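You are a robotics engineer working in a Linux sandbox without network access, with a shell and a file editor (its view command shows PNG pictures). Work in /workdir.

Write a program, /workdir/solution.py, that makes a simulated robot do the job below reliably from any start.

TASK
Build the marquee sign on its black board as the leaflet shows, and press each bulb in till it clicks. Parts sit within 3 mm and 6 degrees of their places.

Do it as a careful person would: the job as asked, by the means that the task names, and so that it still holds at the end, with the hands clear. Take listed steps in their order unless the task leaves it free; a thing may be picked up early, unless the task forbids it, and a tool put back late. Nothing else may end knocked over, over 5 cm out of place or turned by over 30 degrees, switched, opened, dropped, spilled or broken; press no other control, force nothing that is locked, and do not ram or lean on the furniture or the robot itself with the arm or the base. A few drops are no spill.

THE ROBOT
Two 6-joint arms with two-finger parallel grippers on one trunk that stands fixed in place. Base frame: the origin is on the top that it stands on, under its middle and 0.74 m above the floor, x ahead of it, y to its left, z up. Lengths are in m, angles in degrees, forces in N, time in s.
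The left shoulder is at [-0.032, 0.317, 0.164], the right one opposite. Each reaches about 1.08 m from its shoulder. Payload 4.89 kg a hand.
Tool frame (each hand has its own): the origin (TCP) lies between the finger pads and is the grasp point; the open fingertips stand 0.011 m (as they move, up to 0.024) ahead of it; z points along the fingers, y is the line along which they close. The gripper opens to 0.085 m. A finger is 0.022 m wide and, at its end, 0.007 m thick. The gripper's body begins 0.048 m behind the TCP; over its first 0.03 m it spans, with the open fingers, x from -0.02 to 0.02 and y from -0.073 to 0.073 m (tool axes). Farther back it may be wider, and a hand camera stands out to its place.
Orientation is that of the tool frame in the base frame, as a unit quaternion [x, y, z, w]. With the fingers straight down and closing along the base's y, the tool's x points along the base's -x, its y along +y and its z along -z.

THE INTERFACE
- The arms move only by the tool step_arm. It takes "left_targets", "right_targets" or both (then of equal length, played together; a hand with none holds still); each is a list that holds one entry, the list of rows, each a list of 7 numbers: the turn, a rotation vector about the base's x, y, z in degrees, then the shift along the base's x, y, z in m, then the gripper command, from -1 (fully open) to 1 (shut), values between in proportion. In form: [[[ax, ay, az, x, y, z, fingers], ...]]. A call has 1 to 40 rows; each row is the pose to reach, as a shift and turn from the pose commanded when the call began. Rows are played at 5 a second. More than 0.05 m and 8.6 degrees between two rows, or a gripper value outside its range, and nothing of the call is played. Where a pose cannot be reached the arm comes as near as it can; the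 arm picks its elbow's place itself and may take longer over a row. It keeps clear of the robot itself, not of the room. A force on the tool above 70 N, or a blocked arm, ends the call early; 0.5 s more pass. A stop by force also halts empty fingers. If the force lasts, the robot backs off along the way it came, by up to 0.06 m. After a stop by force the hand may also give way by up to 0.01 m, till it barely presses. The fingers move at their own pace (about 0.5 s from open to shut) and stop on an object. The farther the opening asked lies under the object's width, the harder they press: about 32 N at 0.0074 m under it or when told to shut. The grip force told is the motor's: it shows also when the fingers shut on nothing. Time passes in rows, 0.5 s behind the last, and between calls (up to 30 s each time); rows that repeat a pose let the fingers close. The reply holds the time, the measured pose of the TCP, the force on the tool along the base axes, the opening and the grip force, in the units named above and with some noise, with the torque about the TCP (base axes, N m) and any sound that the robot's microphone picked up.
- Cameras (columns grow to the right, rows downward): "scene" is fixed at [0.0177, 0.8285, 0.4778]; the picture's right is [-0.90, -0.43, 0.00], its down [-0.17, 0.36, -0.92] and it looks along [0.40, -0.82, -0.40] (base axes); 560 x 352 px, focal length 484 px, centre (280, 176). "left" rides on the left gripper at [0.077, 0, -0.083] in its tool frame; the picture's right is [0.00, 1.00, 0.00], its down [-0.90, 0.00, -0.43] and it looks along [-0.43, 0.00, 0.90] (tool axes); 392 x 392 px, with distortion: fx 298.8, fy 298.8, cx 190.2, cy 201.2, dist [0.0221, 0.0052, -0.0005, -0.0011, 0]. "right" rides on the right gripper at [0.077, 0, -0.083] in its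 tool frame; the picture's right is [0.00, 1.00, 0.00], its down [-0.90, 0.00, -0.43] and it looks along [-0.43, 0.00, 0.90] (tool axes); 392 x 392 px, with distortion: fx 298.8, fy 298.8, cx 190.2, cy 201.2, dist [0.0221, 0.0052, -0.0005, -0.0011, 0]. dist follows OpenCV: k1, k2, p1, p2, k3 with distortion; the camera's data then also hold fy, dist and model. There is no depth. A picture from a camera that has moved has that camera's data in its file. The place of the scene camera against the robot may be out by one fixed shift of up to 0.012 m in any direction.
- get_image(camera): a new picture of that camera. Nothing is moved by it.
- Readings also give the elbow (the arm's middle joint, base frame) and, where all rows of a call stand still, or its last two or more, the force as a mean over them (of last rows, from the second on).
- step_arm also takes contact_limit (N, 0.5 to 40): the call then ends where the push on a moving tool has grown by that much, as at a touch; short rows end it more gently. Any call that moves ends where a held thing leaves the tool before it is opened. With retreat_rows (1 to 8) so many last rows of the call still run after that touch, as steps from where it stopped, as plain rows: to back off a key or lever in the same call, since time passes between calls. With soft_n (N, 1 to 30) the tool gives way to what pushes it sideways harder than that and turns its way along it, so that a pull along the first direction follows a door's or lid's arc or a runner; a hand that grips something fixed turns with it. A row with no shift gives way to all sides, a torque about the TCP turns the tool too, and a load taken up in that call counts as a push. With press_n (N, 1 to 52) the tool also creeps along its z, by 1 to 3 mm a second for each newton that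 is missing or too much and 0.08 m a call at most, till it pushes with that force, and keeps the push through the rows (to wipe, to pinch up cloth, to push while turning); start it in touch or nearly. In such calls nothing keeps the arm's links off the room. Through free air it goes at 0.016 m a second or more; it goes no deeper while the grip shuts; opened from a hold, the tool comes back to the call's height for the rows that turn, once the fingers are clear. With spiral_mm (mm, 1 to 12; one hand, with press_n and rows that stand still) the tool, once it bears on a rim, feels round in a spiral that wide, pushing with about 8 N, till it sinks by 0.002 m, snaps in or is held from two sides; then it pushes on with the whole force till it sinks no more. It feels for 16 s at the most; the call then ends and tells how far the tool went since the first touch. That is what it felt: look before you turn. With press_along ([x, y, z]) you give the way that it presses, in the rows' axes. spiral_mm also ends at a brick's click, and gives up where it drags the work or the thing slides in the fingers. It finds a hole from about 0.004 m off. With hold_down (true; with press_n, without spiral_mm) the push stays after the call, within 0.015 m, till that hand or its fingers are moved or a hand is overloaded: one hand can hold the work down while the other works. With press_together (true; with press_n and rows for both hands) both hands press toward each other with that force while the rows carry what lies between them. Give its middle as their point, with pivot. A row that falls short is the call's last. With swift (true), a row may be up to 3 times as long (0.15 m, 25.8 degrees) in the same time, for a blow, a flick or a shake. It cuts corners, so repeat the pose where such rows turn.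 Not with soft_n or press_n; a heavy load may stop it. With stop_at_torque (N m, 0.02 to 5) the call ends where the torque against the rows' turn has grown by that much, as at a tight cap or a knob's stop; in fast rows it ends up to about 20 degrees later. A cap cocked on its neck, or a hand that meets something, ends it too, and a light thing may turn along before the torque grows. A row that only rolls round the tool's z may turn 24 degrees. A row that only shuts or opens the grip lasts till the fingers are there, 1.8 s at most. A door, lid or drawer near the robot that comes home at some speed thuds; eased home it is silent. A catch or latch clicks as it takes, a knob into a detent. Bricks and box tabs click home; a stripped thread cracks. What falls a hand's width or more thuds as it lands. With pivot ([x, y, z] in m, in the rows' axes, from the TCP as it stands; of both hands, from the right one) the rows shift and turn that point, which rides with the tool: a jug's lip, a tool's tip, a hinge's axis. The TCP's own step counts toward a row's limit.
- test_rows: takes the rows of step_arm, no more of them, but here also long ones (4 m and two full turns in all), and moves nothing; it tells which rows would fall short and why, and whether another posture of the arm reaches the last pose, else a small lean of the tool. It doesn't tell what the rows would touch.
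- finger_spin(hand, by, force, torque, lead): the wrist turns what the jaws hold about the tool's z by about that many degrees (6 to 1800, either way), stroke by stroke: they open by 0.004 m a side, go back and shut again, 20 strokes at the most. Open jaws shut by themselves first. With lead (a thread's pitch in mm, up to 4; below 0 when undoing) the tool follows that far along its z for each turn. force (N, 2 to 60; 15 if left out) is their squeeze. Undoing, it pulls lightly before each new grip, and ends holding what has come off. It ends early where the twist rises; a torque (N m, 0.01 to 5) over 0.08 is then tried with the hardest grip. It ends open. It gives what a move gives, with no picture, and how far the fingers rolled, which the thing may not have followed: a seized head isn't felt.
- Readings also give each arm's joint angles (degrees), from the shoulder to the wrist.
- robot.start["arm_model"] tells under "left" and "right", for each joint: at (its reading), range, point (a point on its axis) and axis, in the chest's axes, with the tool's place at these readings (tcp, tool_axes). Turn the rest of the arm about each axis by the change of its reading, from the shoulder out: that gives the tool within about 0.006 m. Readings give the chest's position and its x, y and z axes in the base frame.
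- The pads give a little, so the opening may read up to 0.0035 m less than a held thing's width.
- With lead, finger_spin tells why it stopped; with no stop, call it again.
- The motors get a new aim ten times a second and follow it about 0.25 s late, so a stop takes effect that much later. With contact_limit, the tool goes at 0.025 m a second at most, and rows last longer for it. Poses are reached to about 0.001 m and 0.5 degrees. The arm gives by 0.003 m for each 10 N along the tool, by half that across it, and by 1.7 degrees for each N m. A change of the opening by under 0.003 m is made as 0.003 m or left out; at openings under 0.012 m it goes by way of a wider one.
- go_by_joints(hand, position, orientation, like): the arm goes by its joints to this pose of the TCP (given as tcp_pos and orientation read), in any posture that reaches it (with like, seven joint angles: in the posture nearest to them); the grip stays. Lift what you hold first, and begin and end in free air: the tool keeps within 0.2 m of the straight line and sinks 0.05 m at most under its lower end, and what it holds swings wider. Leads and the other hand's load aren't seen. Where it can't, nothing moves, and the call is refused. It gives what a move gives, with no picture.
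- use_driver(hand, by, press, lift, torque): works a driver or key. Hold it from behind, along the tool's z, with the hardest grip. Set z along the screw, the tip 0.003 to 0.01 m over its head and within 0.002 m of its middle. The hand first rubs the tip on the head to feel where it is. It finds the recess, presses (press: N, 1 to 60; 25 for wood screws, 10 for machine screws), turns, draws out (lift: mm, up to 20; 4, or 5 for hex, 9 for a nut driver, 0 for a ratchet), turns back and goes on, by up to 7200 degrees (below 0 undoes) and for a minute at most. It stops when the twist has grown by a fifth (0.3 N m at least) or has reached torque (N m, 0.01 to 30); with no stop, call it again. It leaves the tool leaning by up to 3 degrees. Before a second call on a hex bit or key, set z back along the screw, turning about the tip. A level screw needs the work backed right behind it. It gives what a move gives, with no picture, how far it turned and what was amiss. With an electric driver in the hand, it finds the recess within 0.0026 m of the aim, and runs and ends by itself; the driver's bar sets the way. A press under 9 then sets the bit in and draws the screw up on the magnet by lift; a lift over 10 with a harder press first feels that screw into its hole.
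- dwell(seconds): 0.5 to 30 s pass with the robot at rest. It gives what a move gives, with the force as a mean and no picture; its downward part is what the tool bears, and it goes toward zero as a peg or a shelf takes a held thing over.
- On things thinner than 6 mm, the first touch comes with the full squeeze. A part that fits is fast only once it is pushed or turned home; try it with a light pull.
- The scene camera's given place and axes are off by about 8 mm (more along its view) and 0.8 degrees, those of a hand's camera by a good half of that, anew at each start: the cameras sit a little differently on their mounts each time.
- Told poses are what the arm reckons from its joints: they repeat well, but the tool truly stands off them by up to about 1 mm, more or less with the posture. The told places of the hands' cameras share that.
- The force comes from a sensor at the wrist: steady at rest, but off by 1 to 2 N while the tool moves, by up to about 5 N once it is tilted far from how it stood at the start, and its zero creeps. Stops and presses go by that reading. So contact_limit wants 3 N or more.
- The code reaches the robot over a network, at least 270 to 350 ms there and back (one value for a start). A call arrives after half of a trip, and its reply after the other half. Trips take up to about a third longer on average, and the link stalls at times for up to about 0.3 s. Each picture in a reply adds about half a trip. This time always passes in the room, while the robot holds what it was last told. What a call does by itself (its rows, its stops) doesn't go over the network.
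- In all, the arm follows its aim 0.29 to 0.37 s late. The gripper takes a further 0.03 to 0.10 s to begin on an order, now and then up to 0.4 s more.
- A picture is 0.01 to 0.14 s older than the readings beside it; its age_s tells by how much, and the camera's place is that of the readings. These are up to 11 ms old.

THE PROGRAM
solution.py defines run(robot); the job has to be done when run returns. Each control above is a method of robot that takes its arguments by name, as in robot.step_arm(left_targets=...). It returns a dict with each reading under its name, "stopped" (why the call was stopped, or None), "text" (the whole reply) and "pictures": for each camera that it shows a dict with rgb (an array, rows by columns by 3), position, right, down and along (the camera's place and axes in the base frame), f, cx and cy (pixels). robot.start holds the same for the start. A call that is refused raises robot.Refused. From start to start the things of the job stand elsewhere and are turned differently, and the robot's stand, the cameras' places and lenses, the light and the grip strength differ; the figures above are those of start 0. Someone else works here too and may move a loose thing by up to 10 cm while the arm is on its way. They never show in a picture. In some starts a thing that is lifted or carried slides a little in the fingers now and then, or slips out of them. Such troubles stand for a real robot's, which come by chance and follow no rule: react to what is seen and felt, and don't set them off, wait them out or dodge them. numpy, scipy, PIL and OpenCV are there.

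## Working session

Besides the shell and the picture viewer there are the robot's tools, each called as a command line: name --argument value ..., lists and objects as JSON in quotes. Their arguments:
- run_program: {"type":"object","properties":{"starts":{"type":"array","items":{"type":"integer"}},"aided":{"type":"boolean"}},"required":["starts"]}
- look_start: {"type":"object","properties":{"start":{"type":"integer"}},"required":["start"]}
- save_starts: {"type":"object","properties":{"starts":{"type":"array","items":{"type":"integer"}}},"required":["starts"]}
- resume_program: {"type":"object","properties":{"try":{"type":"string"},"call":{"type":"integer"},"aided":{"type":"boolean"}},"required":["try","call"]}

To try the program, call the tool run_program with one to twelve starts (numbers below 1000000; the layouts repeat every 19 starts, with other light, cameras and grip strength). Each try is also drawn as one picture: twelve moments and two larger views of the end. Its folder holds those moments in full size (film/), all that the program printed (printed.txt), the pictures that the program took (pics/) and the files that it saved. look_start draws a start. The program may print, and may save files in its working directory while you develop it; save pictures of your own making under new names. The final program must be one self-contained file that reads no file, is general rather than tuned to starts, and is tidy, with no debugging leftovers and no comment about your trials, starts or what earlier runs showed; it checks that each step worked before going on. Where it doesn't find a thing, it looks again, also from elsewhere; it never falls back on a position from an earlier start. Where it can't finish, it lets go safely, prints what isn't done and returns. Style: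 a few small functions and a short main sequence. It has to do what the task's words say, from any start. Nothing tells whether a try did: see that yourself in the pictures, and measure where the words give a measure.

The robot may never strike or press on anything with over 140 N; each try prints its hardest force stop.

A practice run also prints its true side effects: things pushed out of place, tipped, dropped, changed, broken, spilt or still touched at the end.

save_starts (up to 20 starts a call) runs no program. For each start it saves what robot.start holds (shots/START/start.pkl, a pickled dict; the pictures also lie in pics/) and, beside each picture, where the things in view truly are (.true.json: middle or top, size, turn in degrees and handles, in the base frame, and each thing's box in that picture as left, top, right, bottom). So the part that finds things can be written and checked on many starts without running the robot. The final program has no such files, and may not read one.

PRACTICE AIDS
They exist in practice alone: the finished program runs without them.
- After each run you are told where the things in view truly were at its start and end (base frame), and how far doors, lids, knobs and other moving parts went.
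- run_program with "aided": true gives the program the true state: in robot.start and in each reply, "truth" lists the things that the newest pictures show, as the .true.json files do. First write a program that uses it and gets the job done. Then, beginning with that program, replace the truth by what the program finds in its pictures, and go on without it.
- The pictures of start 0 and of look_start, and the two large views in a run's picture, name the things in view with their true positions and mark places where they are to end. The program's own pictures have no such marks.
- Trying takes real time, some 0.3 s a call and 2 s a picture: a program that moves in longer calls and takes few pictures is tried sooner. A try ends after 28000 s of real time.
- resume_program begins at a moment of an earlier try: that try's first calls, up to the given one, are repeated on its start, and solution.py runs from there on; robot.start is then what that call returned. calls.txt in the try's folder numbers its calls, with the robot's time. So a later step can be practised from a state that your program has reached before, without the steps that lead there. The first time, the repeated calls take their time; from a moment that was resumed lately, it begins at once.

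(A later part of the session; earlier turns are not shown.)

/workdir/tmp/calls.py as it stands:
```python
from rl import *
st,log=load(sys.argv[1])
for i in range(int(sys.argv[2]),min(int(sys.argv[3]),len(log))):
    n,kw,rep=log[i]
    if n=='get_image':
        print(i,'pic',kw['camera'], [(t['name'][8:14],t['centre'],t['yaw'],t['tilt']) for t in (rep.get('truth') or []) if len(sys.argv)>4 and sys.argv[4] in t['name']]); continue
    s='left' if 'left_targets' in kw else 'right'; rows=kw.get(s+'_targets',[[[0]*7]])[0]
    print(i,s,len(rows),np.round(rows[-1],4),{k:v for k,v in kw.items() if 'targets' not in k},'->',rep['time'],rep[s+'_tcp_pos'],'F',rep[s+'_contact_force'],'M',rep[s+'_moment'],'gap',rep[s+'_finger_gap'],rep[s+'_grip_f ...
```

View /workdir/runs/024_start142/film.png

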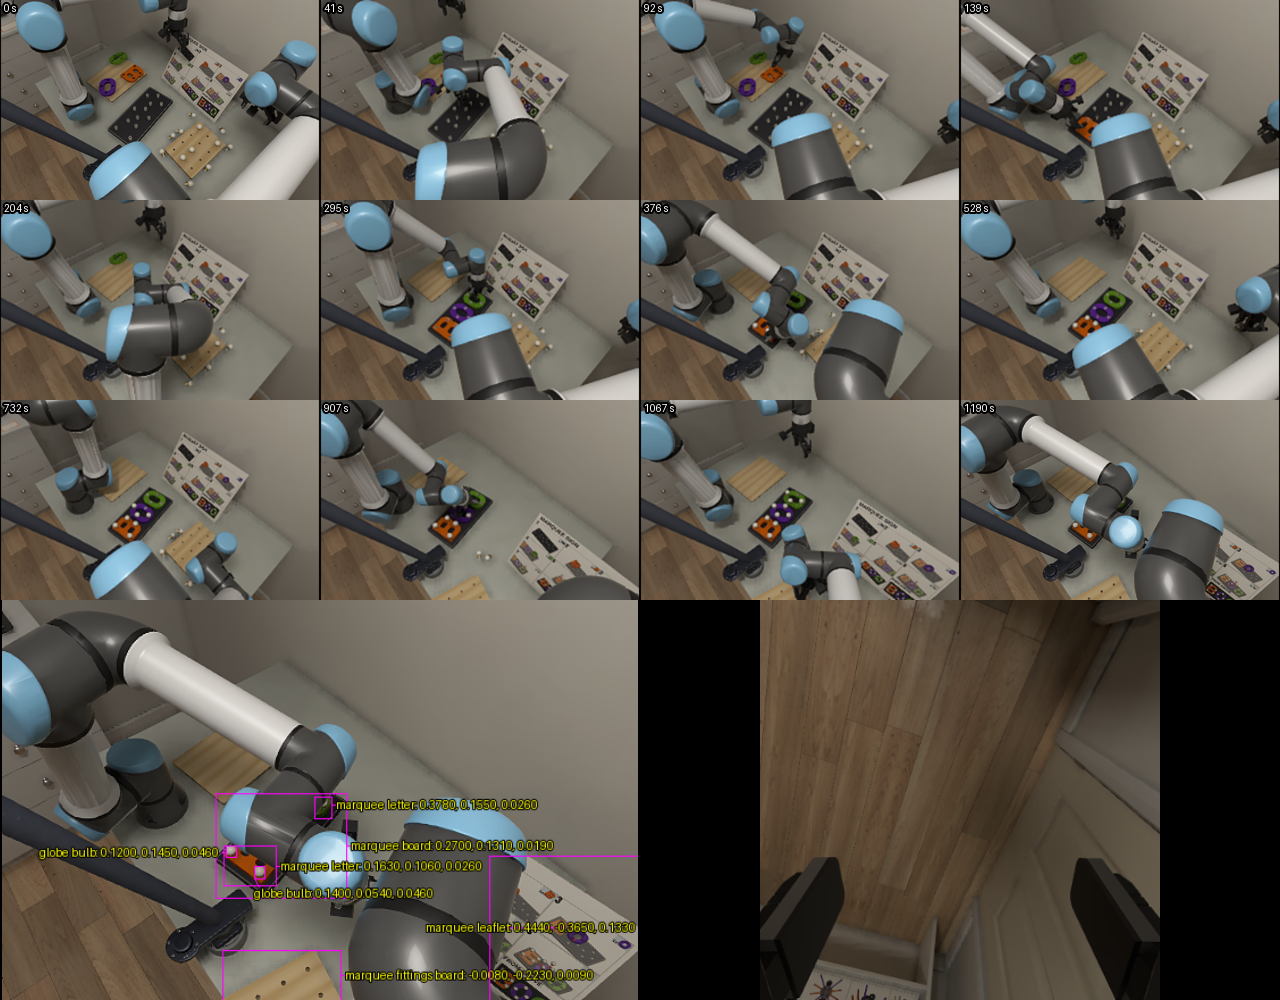

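```bash
cd /workdir; ls; wc -l parts/*; ls runs | tail -30; cd tmp; python3 calls.py 024_start142 270 295
```

```text
build.sh
lib.py
parts
pics
runs
shots
solution.py
start0
tmp
  303 parts/a_geom.py
  213 parts/b_vision.py
  187 parts/c_arm.py
  247 parts/d_bench.py
  392 parts/e_job.py
  412 parts/e_test.py
   81 parts/z_dev.py
 1835 total
021_start122
021_start123
021_start124
021_start125
021_start126
021_start127
021_start128
022_start128
023_start129
023_start130
023_start131
023_start132
023_start133
023_start134
023_start135
023_start136
023_start137
023_start147
024_start138
024_start139
024_start140
024_start141
024_start142
024_start143
024_start144
024_start145
024_start146
024_start153
024_start154
024_start166
270 right 2 [0.   0.   0.   0.   0.   0.03 1.  ] {} -> 767.6 [0.4192, -0.2065, 0.0739] F [1.8, 4.3, -0.6] M [-0.49, 0.18, 0.36] gap 0.0252 34.0  
271 right 21 [ 79.8036 -34.2311  58.5634  -0.1126   0.334    0.0429   1.    ] {} -> 773.0 [0.3065, 0.1272, 0.1174] F [1.1, -1.3, 2.5] M [0.02, 0.12, 0.05] gap 0.0252 33.6  
272 pic right []
273 right 12 [ 0.1225 -0.4868 -0.0488 -0.0005  0.     -0.0298  1.    ] {'contact_limit': 6} -> 777.1 [0.3064, 0.128, 0.0869] F [0.5, -1.6, 2.6] M [0.04, 0.04, 0.0] gap 0.0252 33.7  
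274 pic right []
275 right 7 [ 0.0177  0.2157 -0.0271 -0.0004 -0.0002 -0.0147  1.    ] {'contact_limit': 4} -> 779.9 [0.306, 0.1272, 0.078] F [1.0, -1.4, 3.1] M [0.15, 0.1, 0.01] gap 0.0252 33.5 stopped in row 6 (right hand): the force on the tool changed by as much as was asked; the commanded pose now lies on the row's line, as far along as the tool got 
276 right 9 [0. 0. 0. 0. 0. 0. 1.] {'press_n': 12, 'press_along': [0, 0, -1]} -> 782.7 [0.306, 0.1273, 0.0734] F [0.0, -2.3, 11.0] M [0.2, 0.16, 0.03] gap 0.0252 34.2  
277 right 9 [-0.696  -0.097  -0.0947 -0.      0.0005  0.      1.    ] {'press_n': 19, 'press_along': [0, 0, -1]} -> 785.5 [0.306, 0.1274, 0.0684] F [-2.7, -3.0, 20.3] M [0.24, 0.26, 0.05] gap 0.0252 34.1  snap
278 right 4 [0.     0.     0.     0.     0.     0.     0.1718] {} -> 788.4 [0.3059, 0.1273, 0.0684] F [0.8, -1.5, 2.3] M [0.07, 0.09, 0.03] gap 0.0352 0.0  
279 right 2 [ 0.      0.      0.      0.0042 -0.0196  0.0287  0.1718] {} -> 789.8 [0.3099, 0.1088, 0.0901] F [0.9, -1.4, 1.7] M [0.12, 0.11, 0.0] gap 0.0352 0.0  
280 right 17 [-59.1402  20.3625 -56.6448  -0.0679  -0.37     0.0343  -1.    ] {} -> 797.6 [0.2422, -0.2612, 0.1247] F [1.2, 2.5, -0.4] M [-0.35, 0.16, 0.11] gap 0.0852 0.1  
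281 pic right []
282 right 12 [  8.9595 -24.167  -39.2567   0.2504  -0.0248   0.2043  -1.    ] {} -> 803.3 [0.4925, -0.2869, 0.3289] F [-0.4, -0.4, 0.2] M [0.07, -0.03, 0.0] gap 0.0852 0.1  
283 left 25 [-17.08    -3.9606  -6.3682   0.2332  -0.7381  -0.0846  -1.    ] {} -> 809.7 [0.5704, 0.0448, 0.2578] F [9.9, 10.2, 25.8] M [-0.61, -0.29, 0.34] gap 0.0836 0.0  
284 left 16 [-3.806  15.3938 -7.0303 -0.3384 -0.2989 -0.1259 -1.    ] {} -> 812.7 [0.3373, -0.2036, 0.2258] F [1.8, -1.5, 3.1] M [0.16, 0.09, 0.0] gap 0.0792 0.0 stopped in row 11 (left hand): the force on the tool passed its limit at 70 N (the readings are from after the stop); the commanded pose is now the measured one 
285 left 7 [ -1.685    0.9387 -20.803   -0.0963  -0.0581  -0.0939  -1.    ] {} -> 815.1 [0.3204, -0.2214, 0.226] F [0.4, -0.6, 2.7] M [0.07, 0.0, 0.04] gap 0.0848 0.1 stopped in row 4 (left hand): the force on the tool passed its limit at 75 N (the readings are from after the stop); the commanded pose is now the measured one 
286 right 25 [  -0.2543    0.1405 -110.9647   -0.4622   -0.585     0.0001   -1.    ] {} -> 821.2 [0.0299, -0.8708, 0.3294] F [-0.3, 0.2, 0.0] M [0.0, -0.02, 0.0] gap 0.0852 0.1  
287 right 3 [ 0.0616 -0.0967 -3.9698 -0.0313  0.0021 -0.0004 -1.    ] {} -> 822.8 [-0.0006, -0.8691, 0.3291] F [0.0, -0.2, 0.1] M [0.06, 0.02, 0.0] gap 0.0852 0.0  
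288 left 9 [ -0.3007   2.3259 -35.1144  -0.0735  -0.0504  -0.0941  -1.    ] {} -> 824.9 [0.3069, -0.2369, 0.2253] F [-0.6, -3.3, 4.8] M [0.27, -0.05, -0.1] gap 0.0848 0.0 stopped in row 5 (left hand): the force on the tool passed its limit at 108 N (the readings are from after the stop); the commanded pose is now the measured one 
289 left 10 [  1.6661   4.1669 -43.7406  -0.058   -0.0465  -0.0934  -1.    ] {} -> 827.0 [0.3059, -0.2526, 0.225] F [0.4, -0.2, 4.9] M [0.25, -0.04, 0.52] gap 0.0857 1.3 stopped in row 6 (left hand): the force on the tool passed its limit at 103 N (the readings are from after the stop); the commanded pose is now the measured one 
290 left 10 [-1.689   5.1759 42.8768 -0.0849  0.0025 -0.0931 -1.    ] {} -> 828.8 [0.2919, -0.2571, 0.2233] F [-0.3, -1.9, 5.3] M [0.28, 0.1, 0.04] gap 0.0848 0.0 stopped in row 5 (left hand): the force on the tool passed its limit at 102 N (the readings are from after the stop); the commanded pose is now the measured one 
291 left 14 [  2.5462   6.4773 -65.8093  -0.045   -0.0378  -0.0914  -1.    ] {} -> 830.9 [0.2968, -0.2691, 0.2209] F [1.1, 3.1, 5.1] M [0.02, 0.06, 0.08] gap 0.0848 0.2 stopped in row 6 (left hand): the force on the tool passed its limit at 90 N (the readings are from after the stop); the commanded pose is now the measured one 
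292 left 25 [ -16.0565  -23.582  -146.3806   -0.0783   -0.0063   -0.1392   -0.2941] {} -> 837.0 [0.2251, -0.2746, 0.0924] F [1.1, -0.5, 0.6] M [0.04, 0.25, 0.02] gap 0.0547 0.1 stopped in row 25 (left hand): the arm was blocked (hand on something outside); the commanded pose is now the measured one 
293 left 15 [32.6324  1.2256 51.0541  0.0631  0.3779  0.1465 -1.    ] {} -> 841.6 [0.2881, 0.1028, 0.2399] F [-0.6, -1.4, 1.4] M [0.12, -0.08, -0.04] gap 0.0848 0.1  
294 pic left []
```

```bash
cd /workdir; cat parts/c_arm.py
```

```text
# ---------------------------------------------------------------- the arms

UPPER_ARM, FOREARM, SIDESTEP, WRIST, HAND = 0.425, 0.392, 0.134, 0.1, 0.242
CAMERA = frame(0.077, 0, -0.083, pitch=-25.5)       # in the tool frame, looking along its z
WIDE = 0.085
DRAWN_IN = (-8, 100, 90, 0)                         # lift, bend, wrist slope and lean of an arm that waits
WAITING_PANS = (-25, -70, 0, 15, -115, -166)        # it waits at the first at which it is out of the way
NOTHING = np.zeros((0, 4))


def fingertip(gap):
    """How far the fingertips stand ahead of the TCP."""
    return 0.024 - 0.057 + np.sqrt(0.057 ** 2 - (gap / 2 - 0.006) ** 2)


def finger_rings(gap):
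    """Points round both fingers in the tool frame, ring by ring from the tips back to the knuckles."""
    rings = ((0, 0.011, 0.007), (0.006, 0.011, 0.007), (0.008, 0.011, 0.013), (0.016, 0.011, 0.013),
             (0.024, 0.011, 0.013), (0.032, 0.012, 0.015), (0.042, 0.014, 0.03), (0.06, 0.02, 0.069 - gap / 2))
    return np.array([[[(x, side * (gap / 2 + y), fingertip(gap) - back)
                       for x in np.linspace(-half, half, 5) for y in (0, thickness)]
                      for back, half, thickness in rings] for side in (-1, 1)])


def hand_balls(gap):
    """Balls (x, y, z, radius) in the tool frame that cover fingers, gripper body and camera."""
    fingers = finger_rings(gap).reshape(-1, 3)
    body = [(0, y, -0.068, 0.026) for y in np.linspace(-0.052, 0.052, 5)] + [
        (0, 0, -0.115, 0.046), (-0.038, 0, -0.1, 0.03), (0.05, 0, -0.113, 0.018), (0.081, 0, -0.099, 0.032)]
    return np.vstack([np.c_[fingers, np.zeros(len(fingers))], body])


def room_between(balls, others):
    """The least gap between two sets of balls."""
    balls, others = balls[..., :, None, :], others[..., None, :, :]
    return (norm(balls[..., :3] - others[..., :3]) - balls[..., 3] - others[..., 3]).min((-1, -2))


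def room_over(balls, blocks):
    """The least gap between balls and blocks that reach down from their tops."""
    room = np.full(balls.shape[:-2], 1.0)
    for pose, half_x, half_y, radius in blocks:
        local = (balls[..., :3] - pose[:3, 3]) @ pose[:3, :3]
        local[..., :2] = np.abs(local[..., :2]) - (half_x, half_y)
        room = np.minimum(room, (norm(np.maximum(local, 0)) - radius - balls[..., 3]).min(-1))
    return room


class Arm:
    """One arm: its readings, its kinematics with the elbow up, and its moves."""

    def __init__(self, robot, side):
        self.robot, self.side = robot, side
        self.mirror = np.array([1, 1 if side == "right" else -1, 1])
        self.base = np.add(robot.start["arm_model"][side]["point"][0], robot.start["chest position"])
        self.mount, self.cast = np.eye(4), None       # what its camera's place and colours are off by
        self.opening = WIDE                           # the gap that is asked of the fingers
        self.thing, self.held = None, None            # what it holds, and that thing's pose in the tool frame
        self.clicked = False
        self.rests = list(self.posture(np.radians([(pan, *DRAWN_IN, 0) for pan in WAITING_PANS]))[0])
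        self.read(robot.start)

    @property
    def load(self):
        return put_balls(self.held, self.thing.balls) if self.thing else NOTHING

    def above(self, pose):
        return self.pose[2, 3] - pose[2, 3]

    def read(self, reply):
        self.pose = frame(*reply[self.side + "_tcp_pos"])
        self.pose[:3, :3] = Rotation.from_quat(reply[self.side + "_orientation"]).as_matrix()
        self.gap = reply[self.side + "_finger_gap"]
        self.clicked |= any(sound in str(reply.get("heard")) for sound in ("snap", "click"))
        self.joints = self.solve(self.pose[None], limits=False)[0]

    def solve(self, poses, limits=True):
        """Pan, lift, bend, wrist slope, lean and roll for tool poses; NaN where out of range."""
        x, z = poses[:, :3, 0] * self.mirror, poses[:, :3, 2] * self.mirror
        wrist = (poses[:, :3, 3] - self.base) * self.mirror - HAND * z
        with np.errstate(invalid="ignore"):
            pan = np.arctan2(wrist[:, 1], wrist[:, 0]) - np.arcsin(SIDESTEP / norm(wrist[:, :2]))
            pan = np.where(pan < -np.pi, pan + 2 * np.pi, pan)
            ahead = np.c_[np.cos(pan), np.sin(pan), 0 * pan]
            aside = np.cross(UP, ahead)
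            link = unit(np.cross(z, aside))
            out, up = ((wrist - WRIST * link) * ahead).sum(1), wrist[:, 2] - WRIST * link[:, 2]
            bend = np.arccos((out ** 2 + up ** 2 - UPPER_ARM ** 2 - FOREARM ** 2) / (2 * UPPER_ARM * FOREARM))
        lift = np.arctan2(out, up) - np.arctan2(FOREARM * np.sin(bend), UPPER_ARM + FOREARM * np.cos(bend))
        joints = np.c_[pan, lift, bend, np.arctan2((link * ahead).sum(1), link[:, 2]), np.arcsin((z * aside).sum(1)),
                       np.arctan2((z * np.cross(x, link)).sum(1), -(link * x).sum(1))]
        if limits:
            inside = (np.degrees(joints) > (-167, -90, 20, -20, -62, -169)) & (
                np.degrees(joints) < (167, 105, 160, 170, 62, 169))
            joints[~inside.all(1)] = np.nan
        return joints

    def posture(self, joints):
        """For joint values, the tool poses and balls that cover the arm's foot, its middle and its wrist."""
        pan, lift, bend, slope, lean, roll = joints.T[:, :, None]
        ahead = np.c_[np.cos(pan), np.sin(pan), 0 * pan]
        aside = np.cross(UP, ahead)
        elbow = UPPER_ARM * (np.sin(lift) * ahead + np.cos(lift) * UP)
        end = elbow + FOREARM * (np.sin(lift + bend) * ahead + np.cos(lift + bend) * UP)
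        link = np.sin(slope) * ahead + np.cos(slope) * UP
        wrist = end + SIDESTEP * aside + WRIST * link
        z = np.cos(lean) * np.cross(aside, link) + np.sin(lean) * aside
        x = -np.cos(roll) * link - np.sin(roll) * np.cross(z, link)
        poses = np.tile(np.eye(4), (len(joints), 1, 1))
        poses[:, :3] = np.stack([x * self.mirror, np.cross(z * self.mirror, x * self.mirror), z * self.mirror,
                                 (wrist + HAND * z) * self.mirror + self.base], -1)

        def tubes(*links):
            return np.concatenate([np.dstack([np.linspace(a, b, count, axis=1) * self.mirror + self.base,
                                              np.full((len(joints), count), radius)])
                                   for a, b, radius, count in links], axis=1)

        foot = tubes((0 * ahead - 0.13 * UP, 0 * ahead + 0.02 * UP, 0.064, 5), (0.04 * aside, 0.158 * aside, 0.062, 4),
                     (0.138 * aside, elbow + 0.138 * aside, 0.053, 12))
        middle = tubes((elbow + 0.147 * aside, elbow + 0.02 * aside, 0.06, 4), (elbow, end, 0.046, 11))
        hand = tubes((end - 0.013 * aside, end + SIDESTEP * aside, 0.043, 5), (wrist - 0.11 * link, wrist, 0.043, 4),
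                     (wrist - 0.02 * z, wrist + 0.1 * z, 0.043, 4))
        return poses, foot, middle, hand

    def swing(self, start, goal, draw_in):
        """Tool poses in small steps from one to another, with all joints turning evenly or the arm drawn in first."""
        ends = self.solve(np.array([start, goal]), limits=False)
        if not np.isfinite(ends).all():
            return np.array([start, goal])
        stops = [ends[0], *((end[0], *np.radians(DRAWN_IN), end[5]) for end in ends if draw_in), ends[1]]
        fine = self.posture(np.vstack([np.linspace(*leg, 400) for leg in zip(stops, stops[1:])]))[0]
        changes = np.diff(fine[:, :3], axis=0)
        steps = np.maximum(norm(changes[..., 3]) / 0.038, np.degrees(norm(norm(changes[..., :3])) / 2 ** 0.5) / 6.5)
        return np.array([start, *fine[1:][np.diff(np.cumsum(steps) // 1, prepend=0) > 0], goal])

    def balls(self, poses):
        """For tool poses, balls that cover the whole arm with its gripper and load."""
        _, *links = self.posture(self.solve(poses, limits=False))
        rough = np.vstack([hand_balls(WIDE)[-9:], [(0, y, -0.005, 0.035) for y in (-0.03, 0.03)], self.load])
        return np.concatenate([*links, put_balls(poses, rough)], axis=1)

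    def room(self, poses, gap, blocks, load=NOTHING):
        """For tool poses, the gap that is left to the blocks and to the arm itself; -1 where out of reach."""
        joints = self.solve(poses)
        room, fine = np.full(len(poses), -1.0), ~np.isnan(joints[:, 0])
        _, foot, middle, wrist = self.posture(joints[fine])
        hand = put_balls(poses[fine], np.vstack([hand_balls(gap), load]))
        rough = np.concatenate([hand[:, :160:7], hand[:, 160:]], axis=1)
        room[fine] = np.min([room_over(np.concatenate([hand, wrist, middle], 1), blocks),
                             room_between(wrist, foot) - 0.041,
                             room_between(rough, np.concatenate([foot, middle], 1)) - 0.025], axis=0)
        return room

    def follow(self, poses, opening=None, **options):
        """Go through tool poses, but no further once something stops the hand. Tells whether it did."""
        self.opening = self.opening if opening is None else opening
        fingers = float(np.clip(1 - 2 * self.opening / WIDE, -1, 1))
        for first in range(0, len(poses), 24):
            steps = [between(self.pose, pose) for pose in poses[first:first + 24]]
            rows = [[*map(float, turn), *map(float, shift), fingers] for shift, turn in steps]
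            reply = self.robot.step_arm(**{self.side + "_targets": [rows + rows[-1:]]}, **options)
            self.read(reply)
            if reply["stopped"]:
                return True
        return False

    def go(self, goal):
        return self.follow(line(self.pose, goal))

    def touch(self, via, goal, force):
        """Go slowly to the goal by way of another pose. Tells whether something stopped the hand."""
        way = [*line(self.pose, via, 0.004, 2.0), *line(via, goal, 0.0025)]
        return self.follow(way, contact_limit=force)

    def press(self, force, over=None, **options):
        """Press downward, where the hand is or over another pose."""
        aim = self.pose if over is None else raised(over, self.above(over))
        self.follow([aim] * 8, press_n=force, press_along=[0, 0, -1], **options)

    def set_fingers(self, opening):
        self.follow([self.pose] * 3, opening)

    def check_hold(self):
        if self.gap < 0.003:
            raise Retry(f"the {self.thing.name} has slipped out of the fingers")
```

```bash
cd /workdir; cat parts/e_job.py
```

```text
# ---------------------------------------------------------------- grips

Plan = namedtuple("Plan", "ease arm thing grip width spare")      # the grip is the tool's pose in the thing's frame


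def pinches(frames, width, reach, aside=0.0):
    """Grips that point down the frames' z and close along their y, with the tips that far past their origins."""
    return np.array(frames) @ DOWN @ frame(aside, 0, reach - fingertip(width)), width


def letter_grips(letter):
    """Grips on an O's side walls or on the B's middle bar, in two kinds: upright and leaning."""
    spots = [frame(x, yaw=90) for x in (-0.03375, 0.03375)] if letter.round else [frame()]
    kinds = (((0,), 0.008), ((-28, -14, 14, 28), 0.005))
    return [[pinches([spot @ frame(0, 0, -depth, yaw, lean) for spot in spots for yaw in (0, 180) for lean in leans],
                     0.029 if letter.round else 0.025, 0.006)] for leans, depth in kinds]


def slanted_grips(upright):
    """Grips on the globe from which the hand's camera sees the stem, so that the bulb can go into a post."""
    yaws = range(0, 360, 20) if upright else [0]
    return [pinches([frame(yaw=yaw, pitch=-35) for yaw in yaws], 2 * GLOBE, 0.0066, 0.0034)]


def slanted(plan):
    return plan.grip[2, 2] < -0.7


def overhead_grips():
    """Grips from above on a lying bulb, in four kinds: on the globe, square on other parts, askew, and leaning."""
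    kinds = [{}, {}, {}, {}]
    for yaw, aside in itertools.product(range(0, 180, 12), np.arange(-0.036, 0.037, 0.004)):
        pads = frame(yaw=yaw) @ frame(aside)
        points = put(inverse(pads), Bulb.outline)[:, :2]
        inner, outer = (points[np.abs(points[:, 0]) < half] for half in (0.008, 0.012))
        if len(inner) > 20 and np.ptp(outer[:, 1]) < np.ptp(inner[:, 1]) + 0.0005:
            near, far = (inner[np.abs(inner[:, 1] - end(inner[:, 1])) < 0.0003].mean(0) for end in (min, max))
            skew, width = np.abs(far - near)
            centred = frame(pitch=-LYING) @ pads @ frame(y=(near[1] + far[1]) / 2)
            frames = [(2 if skew > 0.1 * width else int(abs(width - 2 * GLOBE) > 0.001), centred)]
            if 0.02 < width < 0.033 and abs(near[0] + far[0]) < 0.006:
                frames += [(3, centred @ frame(pitch=lean) @ frame(z=0.004)) for lean in (-40, -25, 25, 40)]
            for kind, pose in frames if skew < 0.5 * width else ():
                kinds[kind].setdefault(round(width, 3), []).extend([pose, pose @ frame(yaw=180)])
    return [[pinches(frames, width, 0.008) for width, frames in kind.items()] for kind in kinds]


def ease(bench, arm, thing, tools, width, spare):
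    """How easily a hand gets into and out of tool poses round a thing; 0 where it cannot."""
    blocks = bench.blocks(but=thing)
    rooms = np.array([arm.room(tools, width, blocks)] + [arm.room(tools @ frame(z=-back), width + spare, blocks)
                                                         for back in (0, 0.007, 0.014, 0.025, 0.045)])
    failures = np.array([sum(close_to(tool, failed, 0.008, 20) for failed in bench.failed) for tool in tools])
    eases = (np.minimum(rooms, spare / 2).mean(0) - 1e-4 * bench.effort(arm, tools)) * 0.6 ** failures
    return np.where(rooms.min(0) > 0.0012, eases, 0)


def plan_grip(bench, thing, grips, homes=()):
    """The easiest way to take a thing that also lets it be put at one of its homes, or None."""
    plans = []
    for arm, (poses, width), spare in itertools.product(bench.arms, grips, (0.012, 0.006)):
        eases = ease(bench, arm, thing, thing.pose @ poses, width, spare)
        if len(homes):
            eases = np.minimum(eases, np.max([ease(bench, arm, thing, home @ poses, width, spare)
                                              for home in homes], axis=0))
        plans += [Plan(value, arm, thing, pose, width, spare) for value, pose in zip(eases, poses) if value > 0]
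    misses = dict.fromkeys(bench.arms, 0)
    for plan in sorted(plans, key=lambda plan: -plan.ease):
        hover = thing.pose @ plan.grip @ frame(z=-0.045)
        if misses[plan.arm] < 12 and bench.ways(plan.arm, hover, plan.width + plan.spare):
            return plan
        misses[plan.arm] += 1
    return None


def choose(bench, choices, homes=()):
    """Of things with a kind of grips each, the plan for the first that is easy enough, else for the easiest."""
    plans = []
    for plan in filter(None, (plan_grip(bench, thing, grips, homes) for thing, grips in choices)):
        if plan.ease > (0.0025 if slanted(plan) else 0.0035):
            return plan
        plans.append(plan)
    return max(plans, key=lambda plan: plan.ease, default=None)


def plan_bulb(bench, bulbs):
    """The bulb to take next and how: if possible in a slanted grip, else from above, to lay it down elsewhere."""
    bulbs = sorted(bulbs, key=lambda bulb: -bulb.pose[2, 3])
    return choose(bench, [(bulb, slanted_grips(bulb.upright)) for bulb in bulbs]
                  + [(bulb, grips) for grips in overhead_grips() for bulb in bulbs if not bulb.upright])


# ---------------------------------------------------------------- taking, bringing and letting go

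def take(bench, plan, view):
    """Take a thing that a view has just shown, after a second look from close by."""
    _, arm, thing, grip, width, spare = plan
    bench.failed.append(thing.pose @ grip)
    views = [view] if view.arm is arm else list(bench.views_of([thing.pose[:2, 3]], 0.22, arms=[arm]))
    bench.travel(arm, thing.pose @ grip @ frame(z=-0.045), width + spare)
    match = refit(thing, thing.pose, [*views, bench.look(arm)], thing.play, 10 * thing.play, (6, 4, 3, 2))
    if match.share < 0.45:
        raise Retry(f"the {thing.name} is no longer where it was")
    thing.pose, goal = match.pose, match.pose @ grip
    if arm.room(goal[None], width + spare, bench.blocks(but=thing))[0] < 0.0003:
        raise Retry(f"there is no room for the fingers round the {thing.name}")
    arm.touch(goal @ frame(z=-0.032), goal, 5)
    if close_to(arm.pose, goal, 0.003, 3):
        arm.set_fingers(0.0)
    if arm.opening or not -0.0045 < arm.gap - width < 0.003:
        arm.set_fingers(width + spare)
        arm.go(goal @ frame(z=-0.045))
        raise Retry(f"the fingers did not get hold of the {thing.name}")
    arm.thing, arm.held = thing, inverse(arm.pose) @ thing.pose
    arm.go(raised(arm.pose, 0.03))
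    arm.check_hold()
    bench.failed.pop()


def easiest(bench, arm, places, bonus=0.0):
    """Of several places for what a hand holds, the one where it is easiest to let go."""
    tools = places @ inverse(arm.held)
    eases = ease(bench, arm, arm.thing, tools, arm.gap, 0.01)
    for best in np.argsort(-(eases + bonus)):
        if eases[best] > 0 and bench.ways(arm, raised(tools[best], 0.05)):
            return places[best]
    raise Retry(f"there is no room to put the {arm.thing.name}")


def look_past(bench, arm):
    """Look how a thing lies in the hand, and at the board behind it. Gives the board's pose in that picture."""
    arm.check_hold()
    view = bench.look(arm)
    held = refit(arm.thing, arm.pose @ arm.held, [view], *arm.thing.slip, (20, 14, 8, 4, 2, 2))
    hiding = [put_balls(held.pose, arm.thing.balls)] + [put_balls(bench.board.seat(post), Bulb.balls[:2])
                                                        for post in bench.board.filled]
    board = fit(bench.board, bench.board.pose, [view.without(np.vstack(hiding))],
                np.array([0.002, 0.002, 0.002, 0.005, 0.005, 0.01]), (6, 4, 3, 2))
    if held.share < 0.4:
        raise Retry(f"the {arm.thing.name} does not show in the hand as it should")
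    if board.count > 40 and board.share < 0.3:
        raise Retry("the board is no longer where it was")
    if board.count > 100 and board.share > 0.6:
        bench.place(bench.board, board.pose)
    arm.held = inverse(arm.pose) @ held.pose
    return board.pose


def bring(bench, arm, homes, clear):
    """Bring what a hand holds to that far above one of its homes. Gives the tool's pose with the thing at home."""
    for _ in range(3):
        held, home = arm.held, inverse(bench.board.pose) @ easiest(bench, arm, bench.board.pose @ homes)
        bench.travel(arm, raised(bench.board.pose @ home @ inverse(held), 0.05))
        goal = look_past(bench, arm) @ home @ inverse(arm.held)
        if close_to(held, arm.held, 0.006, 7):
            break
    for _ in range(3):
        if arm.touch(raised(goal, clear + 0.015), raised(goal, clear), 6):
            raise Retry("the hand met something over the board")
        goal = look_past(bench, arm) @ home @ inverse(arm.held)
        if close_to(arm.pose, raised(goal, clear), 0.004, 4):
            return goal
    raise Retry(f"the {arm.thing.name} does not stay put in the fingers")


def let_go(arm):
    arm.set_fingers(arm.gap + 0.01)
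    arm.thing.pose, arm.thing = arm.pose @ arm.held, None
    arm.go(arm.pose @ frame(z=-0.035))


def free_places(bench, bulb):
    """Places to lay a bulb on and beside the rack, and how easily a slanted grip takes it from there."""
    spots = [(x, y, LOW) for x in (-0.058, 0, 0.058) for y in (-0.029, 0.029)] + [
        (x, y, LOW - PLATE) for x in (-0.17, 0, 0.17) for y in (-0.14, 0, 0.14) if x or y]
    places = bench.rack.pose @ np.array([frame(*spot, yaw, LYING) for spot in spots for yaw in range(0, 360, 30)])
    places = places[room_over(put_balls(places, Bulb.balls), bench.blocks(but=bulb)) > -0.002]
    (grip, width), = slanted_grips(upright=False)
    eases = np.max([ease(bench, arm, bulb, places @ grip, width, 0.012) for arm in bench.arms], axis=0)
    return places, eases + 0.001 * (places[:, 2, 3] > PLATE)


def lay_down(bench, arm):
    """Lay a letter back where it was taken, or a bulb where there is room round it."""
    thing = arm.thing
    places, bonus = free_places(bench, thing) if isinstance(thing, Bulb) else (thing.pose[None], 0.0)
    goal = easiest(bench, arm, raised(places, 0.003), bonus) @ inverse(arm.held)
    bench.travel(arm, raised(goal, 0.05))
    arm.touch(raised(goal, 0.017), raised(goal, -0.006), 4)
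    let_go(arm)
    if isinstance(thing, Bulb):
        bench.bulbs[bench.bulbs.index(thing)] = Bulb(thing.pose)


def empty_hands(bench):
    """Lay down what a hand still holds. What it has lost is taken to lie below it, or to stand in a post there."""
    for arm in bench.arms:
        if arm.thing and arm.gap > 0.003:
            arm.go(raised(arm.pose, 0.03))
            lay_down(bench, arm)
        elif arm.thing:
            lost, arm.thing = arm.thing, None
            lost.pose = flattened(arm.pose @ arm.held, BOARD + POST)
            if lost in bench.bulbs:
                bench.bulbs.remove(lost)
                bench.board.filled |= set(np.flatnonzero(norm(put(bench.board.pose, POSTS) - lost.pose[:3, 3]) < 0.01))


def recover(bench):
    empty_hands(bench)
    for part in (bench.board, bench.rack):
        bench.spot_bulbs(bench.inspect(part, 0.33))


# ---------------------------------------------------------------- the job

def move_letter(bench, letter, view):
    """Take a letter, set it over its posts and let it go."""
    plan = choose(bench, [(letter, grips) for grips in letter_grips(letter)], bench.board.pose @ letter.homes)
    if plan is None:
        raise Retry(f"no hand can take the {letter.name}")
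    take(bench, plan, view)
    arm = plan.arm
    goal = bring(bench, arm, letter.homes, POST + 0.007)
    arm.touch(raised(goal, POST + 0.004), raised(goal, -0.002), 8)
    if arm.above(goal) > 0.001:
        arm.press(12, soft_n=3)
    if arm.above(goal) > POST - 0.004:
        arm.press(12, spiral_mm=4)
    arm.check_hold()
    if arm.above(goal) > 0.006:
        raise Retry(f"the {letter.name} did not go over its posts")
    let_go(arm)


def set_letter(bench, letter):
    """Move a letter until a close look shows it flat on the board at its place."""
    for _ in range(3):
        view = bench.inspect(letter, 0.22)
        if bench.board.covers(letter.pose[:3, 3]) and bench.track(bench.board, view):
            if any(close_to(letter.pose, bench.board.pose @ home, 0.004, 7) for home in letter.homes):
                letter.pose = flattened(letter.pose, BOARD + PLATE)
                return bench.mounted.append(letter)
        move_letter(bench, letter, view)
    raise Retry(f"the {letter.name} does not sit right")


def feel_globe(bench, bulb, *kinds):
    """Set the shut fingertips on top of a bulb. Gives the arm, its pose on the globe and whether it felt that."""
    plan = choose(bench, [(bulb, [pinches(inverse(bulb.pose) @ raised(np.array(tips), GLOBE + 0.01), 0.0, 0.0)])
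                          for tips in kinds])
    if plan is None:
        raise Retry("no hand can reach the bulb")
    arm, goal = plan.arm, raised(bulb.pose @ plan.grip, -0.01)
    bench.travel(arm, raised(goal, 0.045), 0.0)
    return arm, goal, arm.touch(raised(goal, 0.015), raised(goal, -0.004), 4)


def roll_out(bench, bulb):
    """Roll a bulb away from what it lies against."""
    sides = [frame(*bulb.pose[:3, 3], bearing(bulb.pose[:2, 1]) + yaw) for yaw in (0, 180)]
    beside = bench.blocks(but=bulb)[1:]
    side = max(sides, key=lambda side: room_over(put_balls(side @ frame(0.012), Bulb.balls[:1]), beside))
    flat = [side @ frame(-0.006, yaw=yaw) for yaw in (0, 180)]
    on_edge = [tip @ offset([0, 0.006 * way, 0.003, 0.45 * way, 0, 0]) for tip in flat for way in (-1, 1)]
    arm, goal, felt = feel_globe(bench, bulb, flat, on_edge)
    if felt:
        arm.follow(line(arm.pose, frame(*0.026 * side[:3, 0]) @ arm.pose, 0.003), press_n=4, press_along=[0, 0, -1])
    arm.go(raised(arm.pose, 0.045))
    bench.failed.clear()


def next_bulb(bench):
    """Choose a bulb, first any that has fallen on the board, and look at it. Gives a plan to take it and the view."""
    search = itertools.chain(*(bench.lookouts(0.3, bench.rack.pose[:3, 3], lean) for lean in (0, 35)))
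    for _ in range(3 * len(LOOKOUTS)):
        if not bench.bulbs:
            view = next(search, None)
            if view is None:
                break
            if bench.track(bench.rack, view):
                bench.spot_bulbs(view)
            continue
        due = [bulb for bulb in bench.bulbs if bench.board.covers(bulb.pose[:3, 3])] or bench.bulbs
        rough = plan_bulb(bench, due)
        spot = (rough.thing if rough else due[0]).pose[:3, 3]
        view = bench.look_at(spot, 0.22)
        if bench.track(bench.rack, view):
            bench.spot_bulbs(view)
            near = [bulb for bulb in bench.bulbs if norm(bulb.pose[:3, 3] - spot) < 0.025]
            plan = plan_bulb(bench, near)
            stuck = not (plan or rough) or sum(norm(tool[:3, 3] - spot) < 0.025 for tool in bench.failed) > 1
            if stuck and near and not near[0].upright:
                roll_out(bench, near[0])
            elif plan:
                return plan, view
    raise Retry("no bulb is to be found where a hand can take it")


def fetch_bulb(bench):
    """Take a bulb in a slanted grip, if need be after laying it down in the open. Gives the arm that holds it."""
    for _ in range(5):
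        plan, view = next_bulb(bench)
        take(bench, plan, view)
        arm, bulb = plan.arm, plan.thing
        bulb.upright, arm.held = False, arm.held @ frame(yaw=bearing(plan.grip[:2, 2]))
        if slanted(plan):
            return arm
        bench.failed += [bulb.pose @ grips[0] for grips, _ in slanted_grips(upright=False)]
        lay_down(bench, arm)
    raise Retry("no bulb lies so that it can be taken for the sign")


def enter_bore(bench, arm, post):
    """Set the stem into a post. If it bears on the rim, try along the line of sight, which a picture tells least."""
    homes = np.array([frame(*POSTS[post] + COLLAR * UP, yaw) for yaw in range(0, 360, 15)])
    clear = STEM - COLLAR + 0.004
    for miss in (0, 0.003, 0, -0.003, 0.0055, -0.0055):
        goal = bring(bench, arm, homes, clear + 0.003)
        aim = frame(*miss * unit((goal @ arm.held - goal @ CAMERA)[:3, 3] * (1, 1, 0))) @ goal
        bench.board.filled.add(post)
        arm.touch(raised(aim, clear), raised(aim, 0.004), 4)
        arm.press(12)
        arm.check_hold()
        if -0.003 < arm.above(goal) < 0.007:
            return goal
        arm.go(raised(aim, 0.03))
        bench.board.filled.remove(post)
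    raise Retry("the stem did not find its post")


def press_home(arm, goal, tries):
    """Press till the bulb clicks. A tilted one will not, so each try is a force with a step ahead and one aside."""
    for force, ahead, aside in tries:
        if not arm.clicked:
            arm.press(force, frame(*ahead * np.cross(goal[:3, 1], UP) + aside * goal[:3, 1]) @ goal)


def push_on_globe(bench, post):
    """Feel with the shut fingertips whether a bulb stands in a post, and if so, press it home."""
    bulb = Bulb(bench.board.seat(post))
    arm, goal, standing = feel_globe(bench, bulb, [bulb.pose @ frame(yaw=yaw) for yaw in range(0, 360, 30)])
    arm.clicked = False
    if arm.above(goal) > 0.0015:
        press_home(arm, goal, [(32, 0, 0), (32, 0.002, 0), (32, 0, 0.002), (32, -0.002, 0), (32, 0, -0.002)])
    proud = arm.above(goal) > 0.0015 and not arm.clicked
    arm.go(raised(goal, 0.045))
    if proud:
        raise Retry("the bulb does not go home")
    return standing


def set_bulb(bench, post):
    if post in bench.board.filled:
        if push_on_globe(bench, post):
            return
        bench.board.filled.remove(post)
    arm = fetch_bulb(bench)
    arm.clicked = False
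    goal = enter_bore(bench, arm, post)
    press_home(arm, goal, [(19, 0, 0), (23, 0, 0), (21, 0.0016, 0), (21, -0.0016, 0)])
    bench.bulbs.remove(arm.thing)
    let_go(arm)
    if not arm.clicked:
        raise Retry("the bulb did not click")


def withdraw(bench):
    """Set down what is still held and take both hands up and away."""
    with contextlib.suppress(Retry):
        empty_hands(bench)
    for arm in (bench.active, bench.other(bench.active)):
        if arm.thing:
            arm.touch(arm.pose, raised(arm.pose, -arm.pose[2, 3]), 4)
            let_go(arm)
        with contextlib.suppress(Retry):
            bench.travel(arm, arm.rests[0], WIDE)


def run(robot):
    bench = Bench(robot)
    try:
        survey(bench)
        for letter in bench.letters:
            attempt(bench, set_letter, letter, recover)
        for post in range(len(POSTS)):
            attempt(bench, set_bulb, post, recover)
        print("The sign is built.")
    except GiveUp as trouble:
        letters, bulbs = len(bench.letters) - len(bench.mounted), len(POSTS) - len(bench.board.filled)
        print(f"Not done, as {trouble}: {letters} letters and {bulbs} bulbs are left.")
    withdraw(bench)
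```

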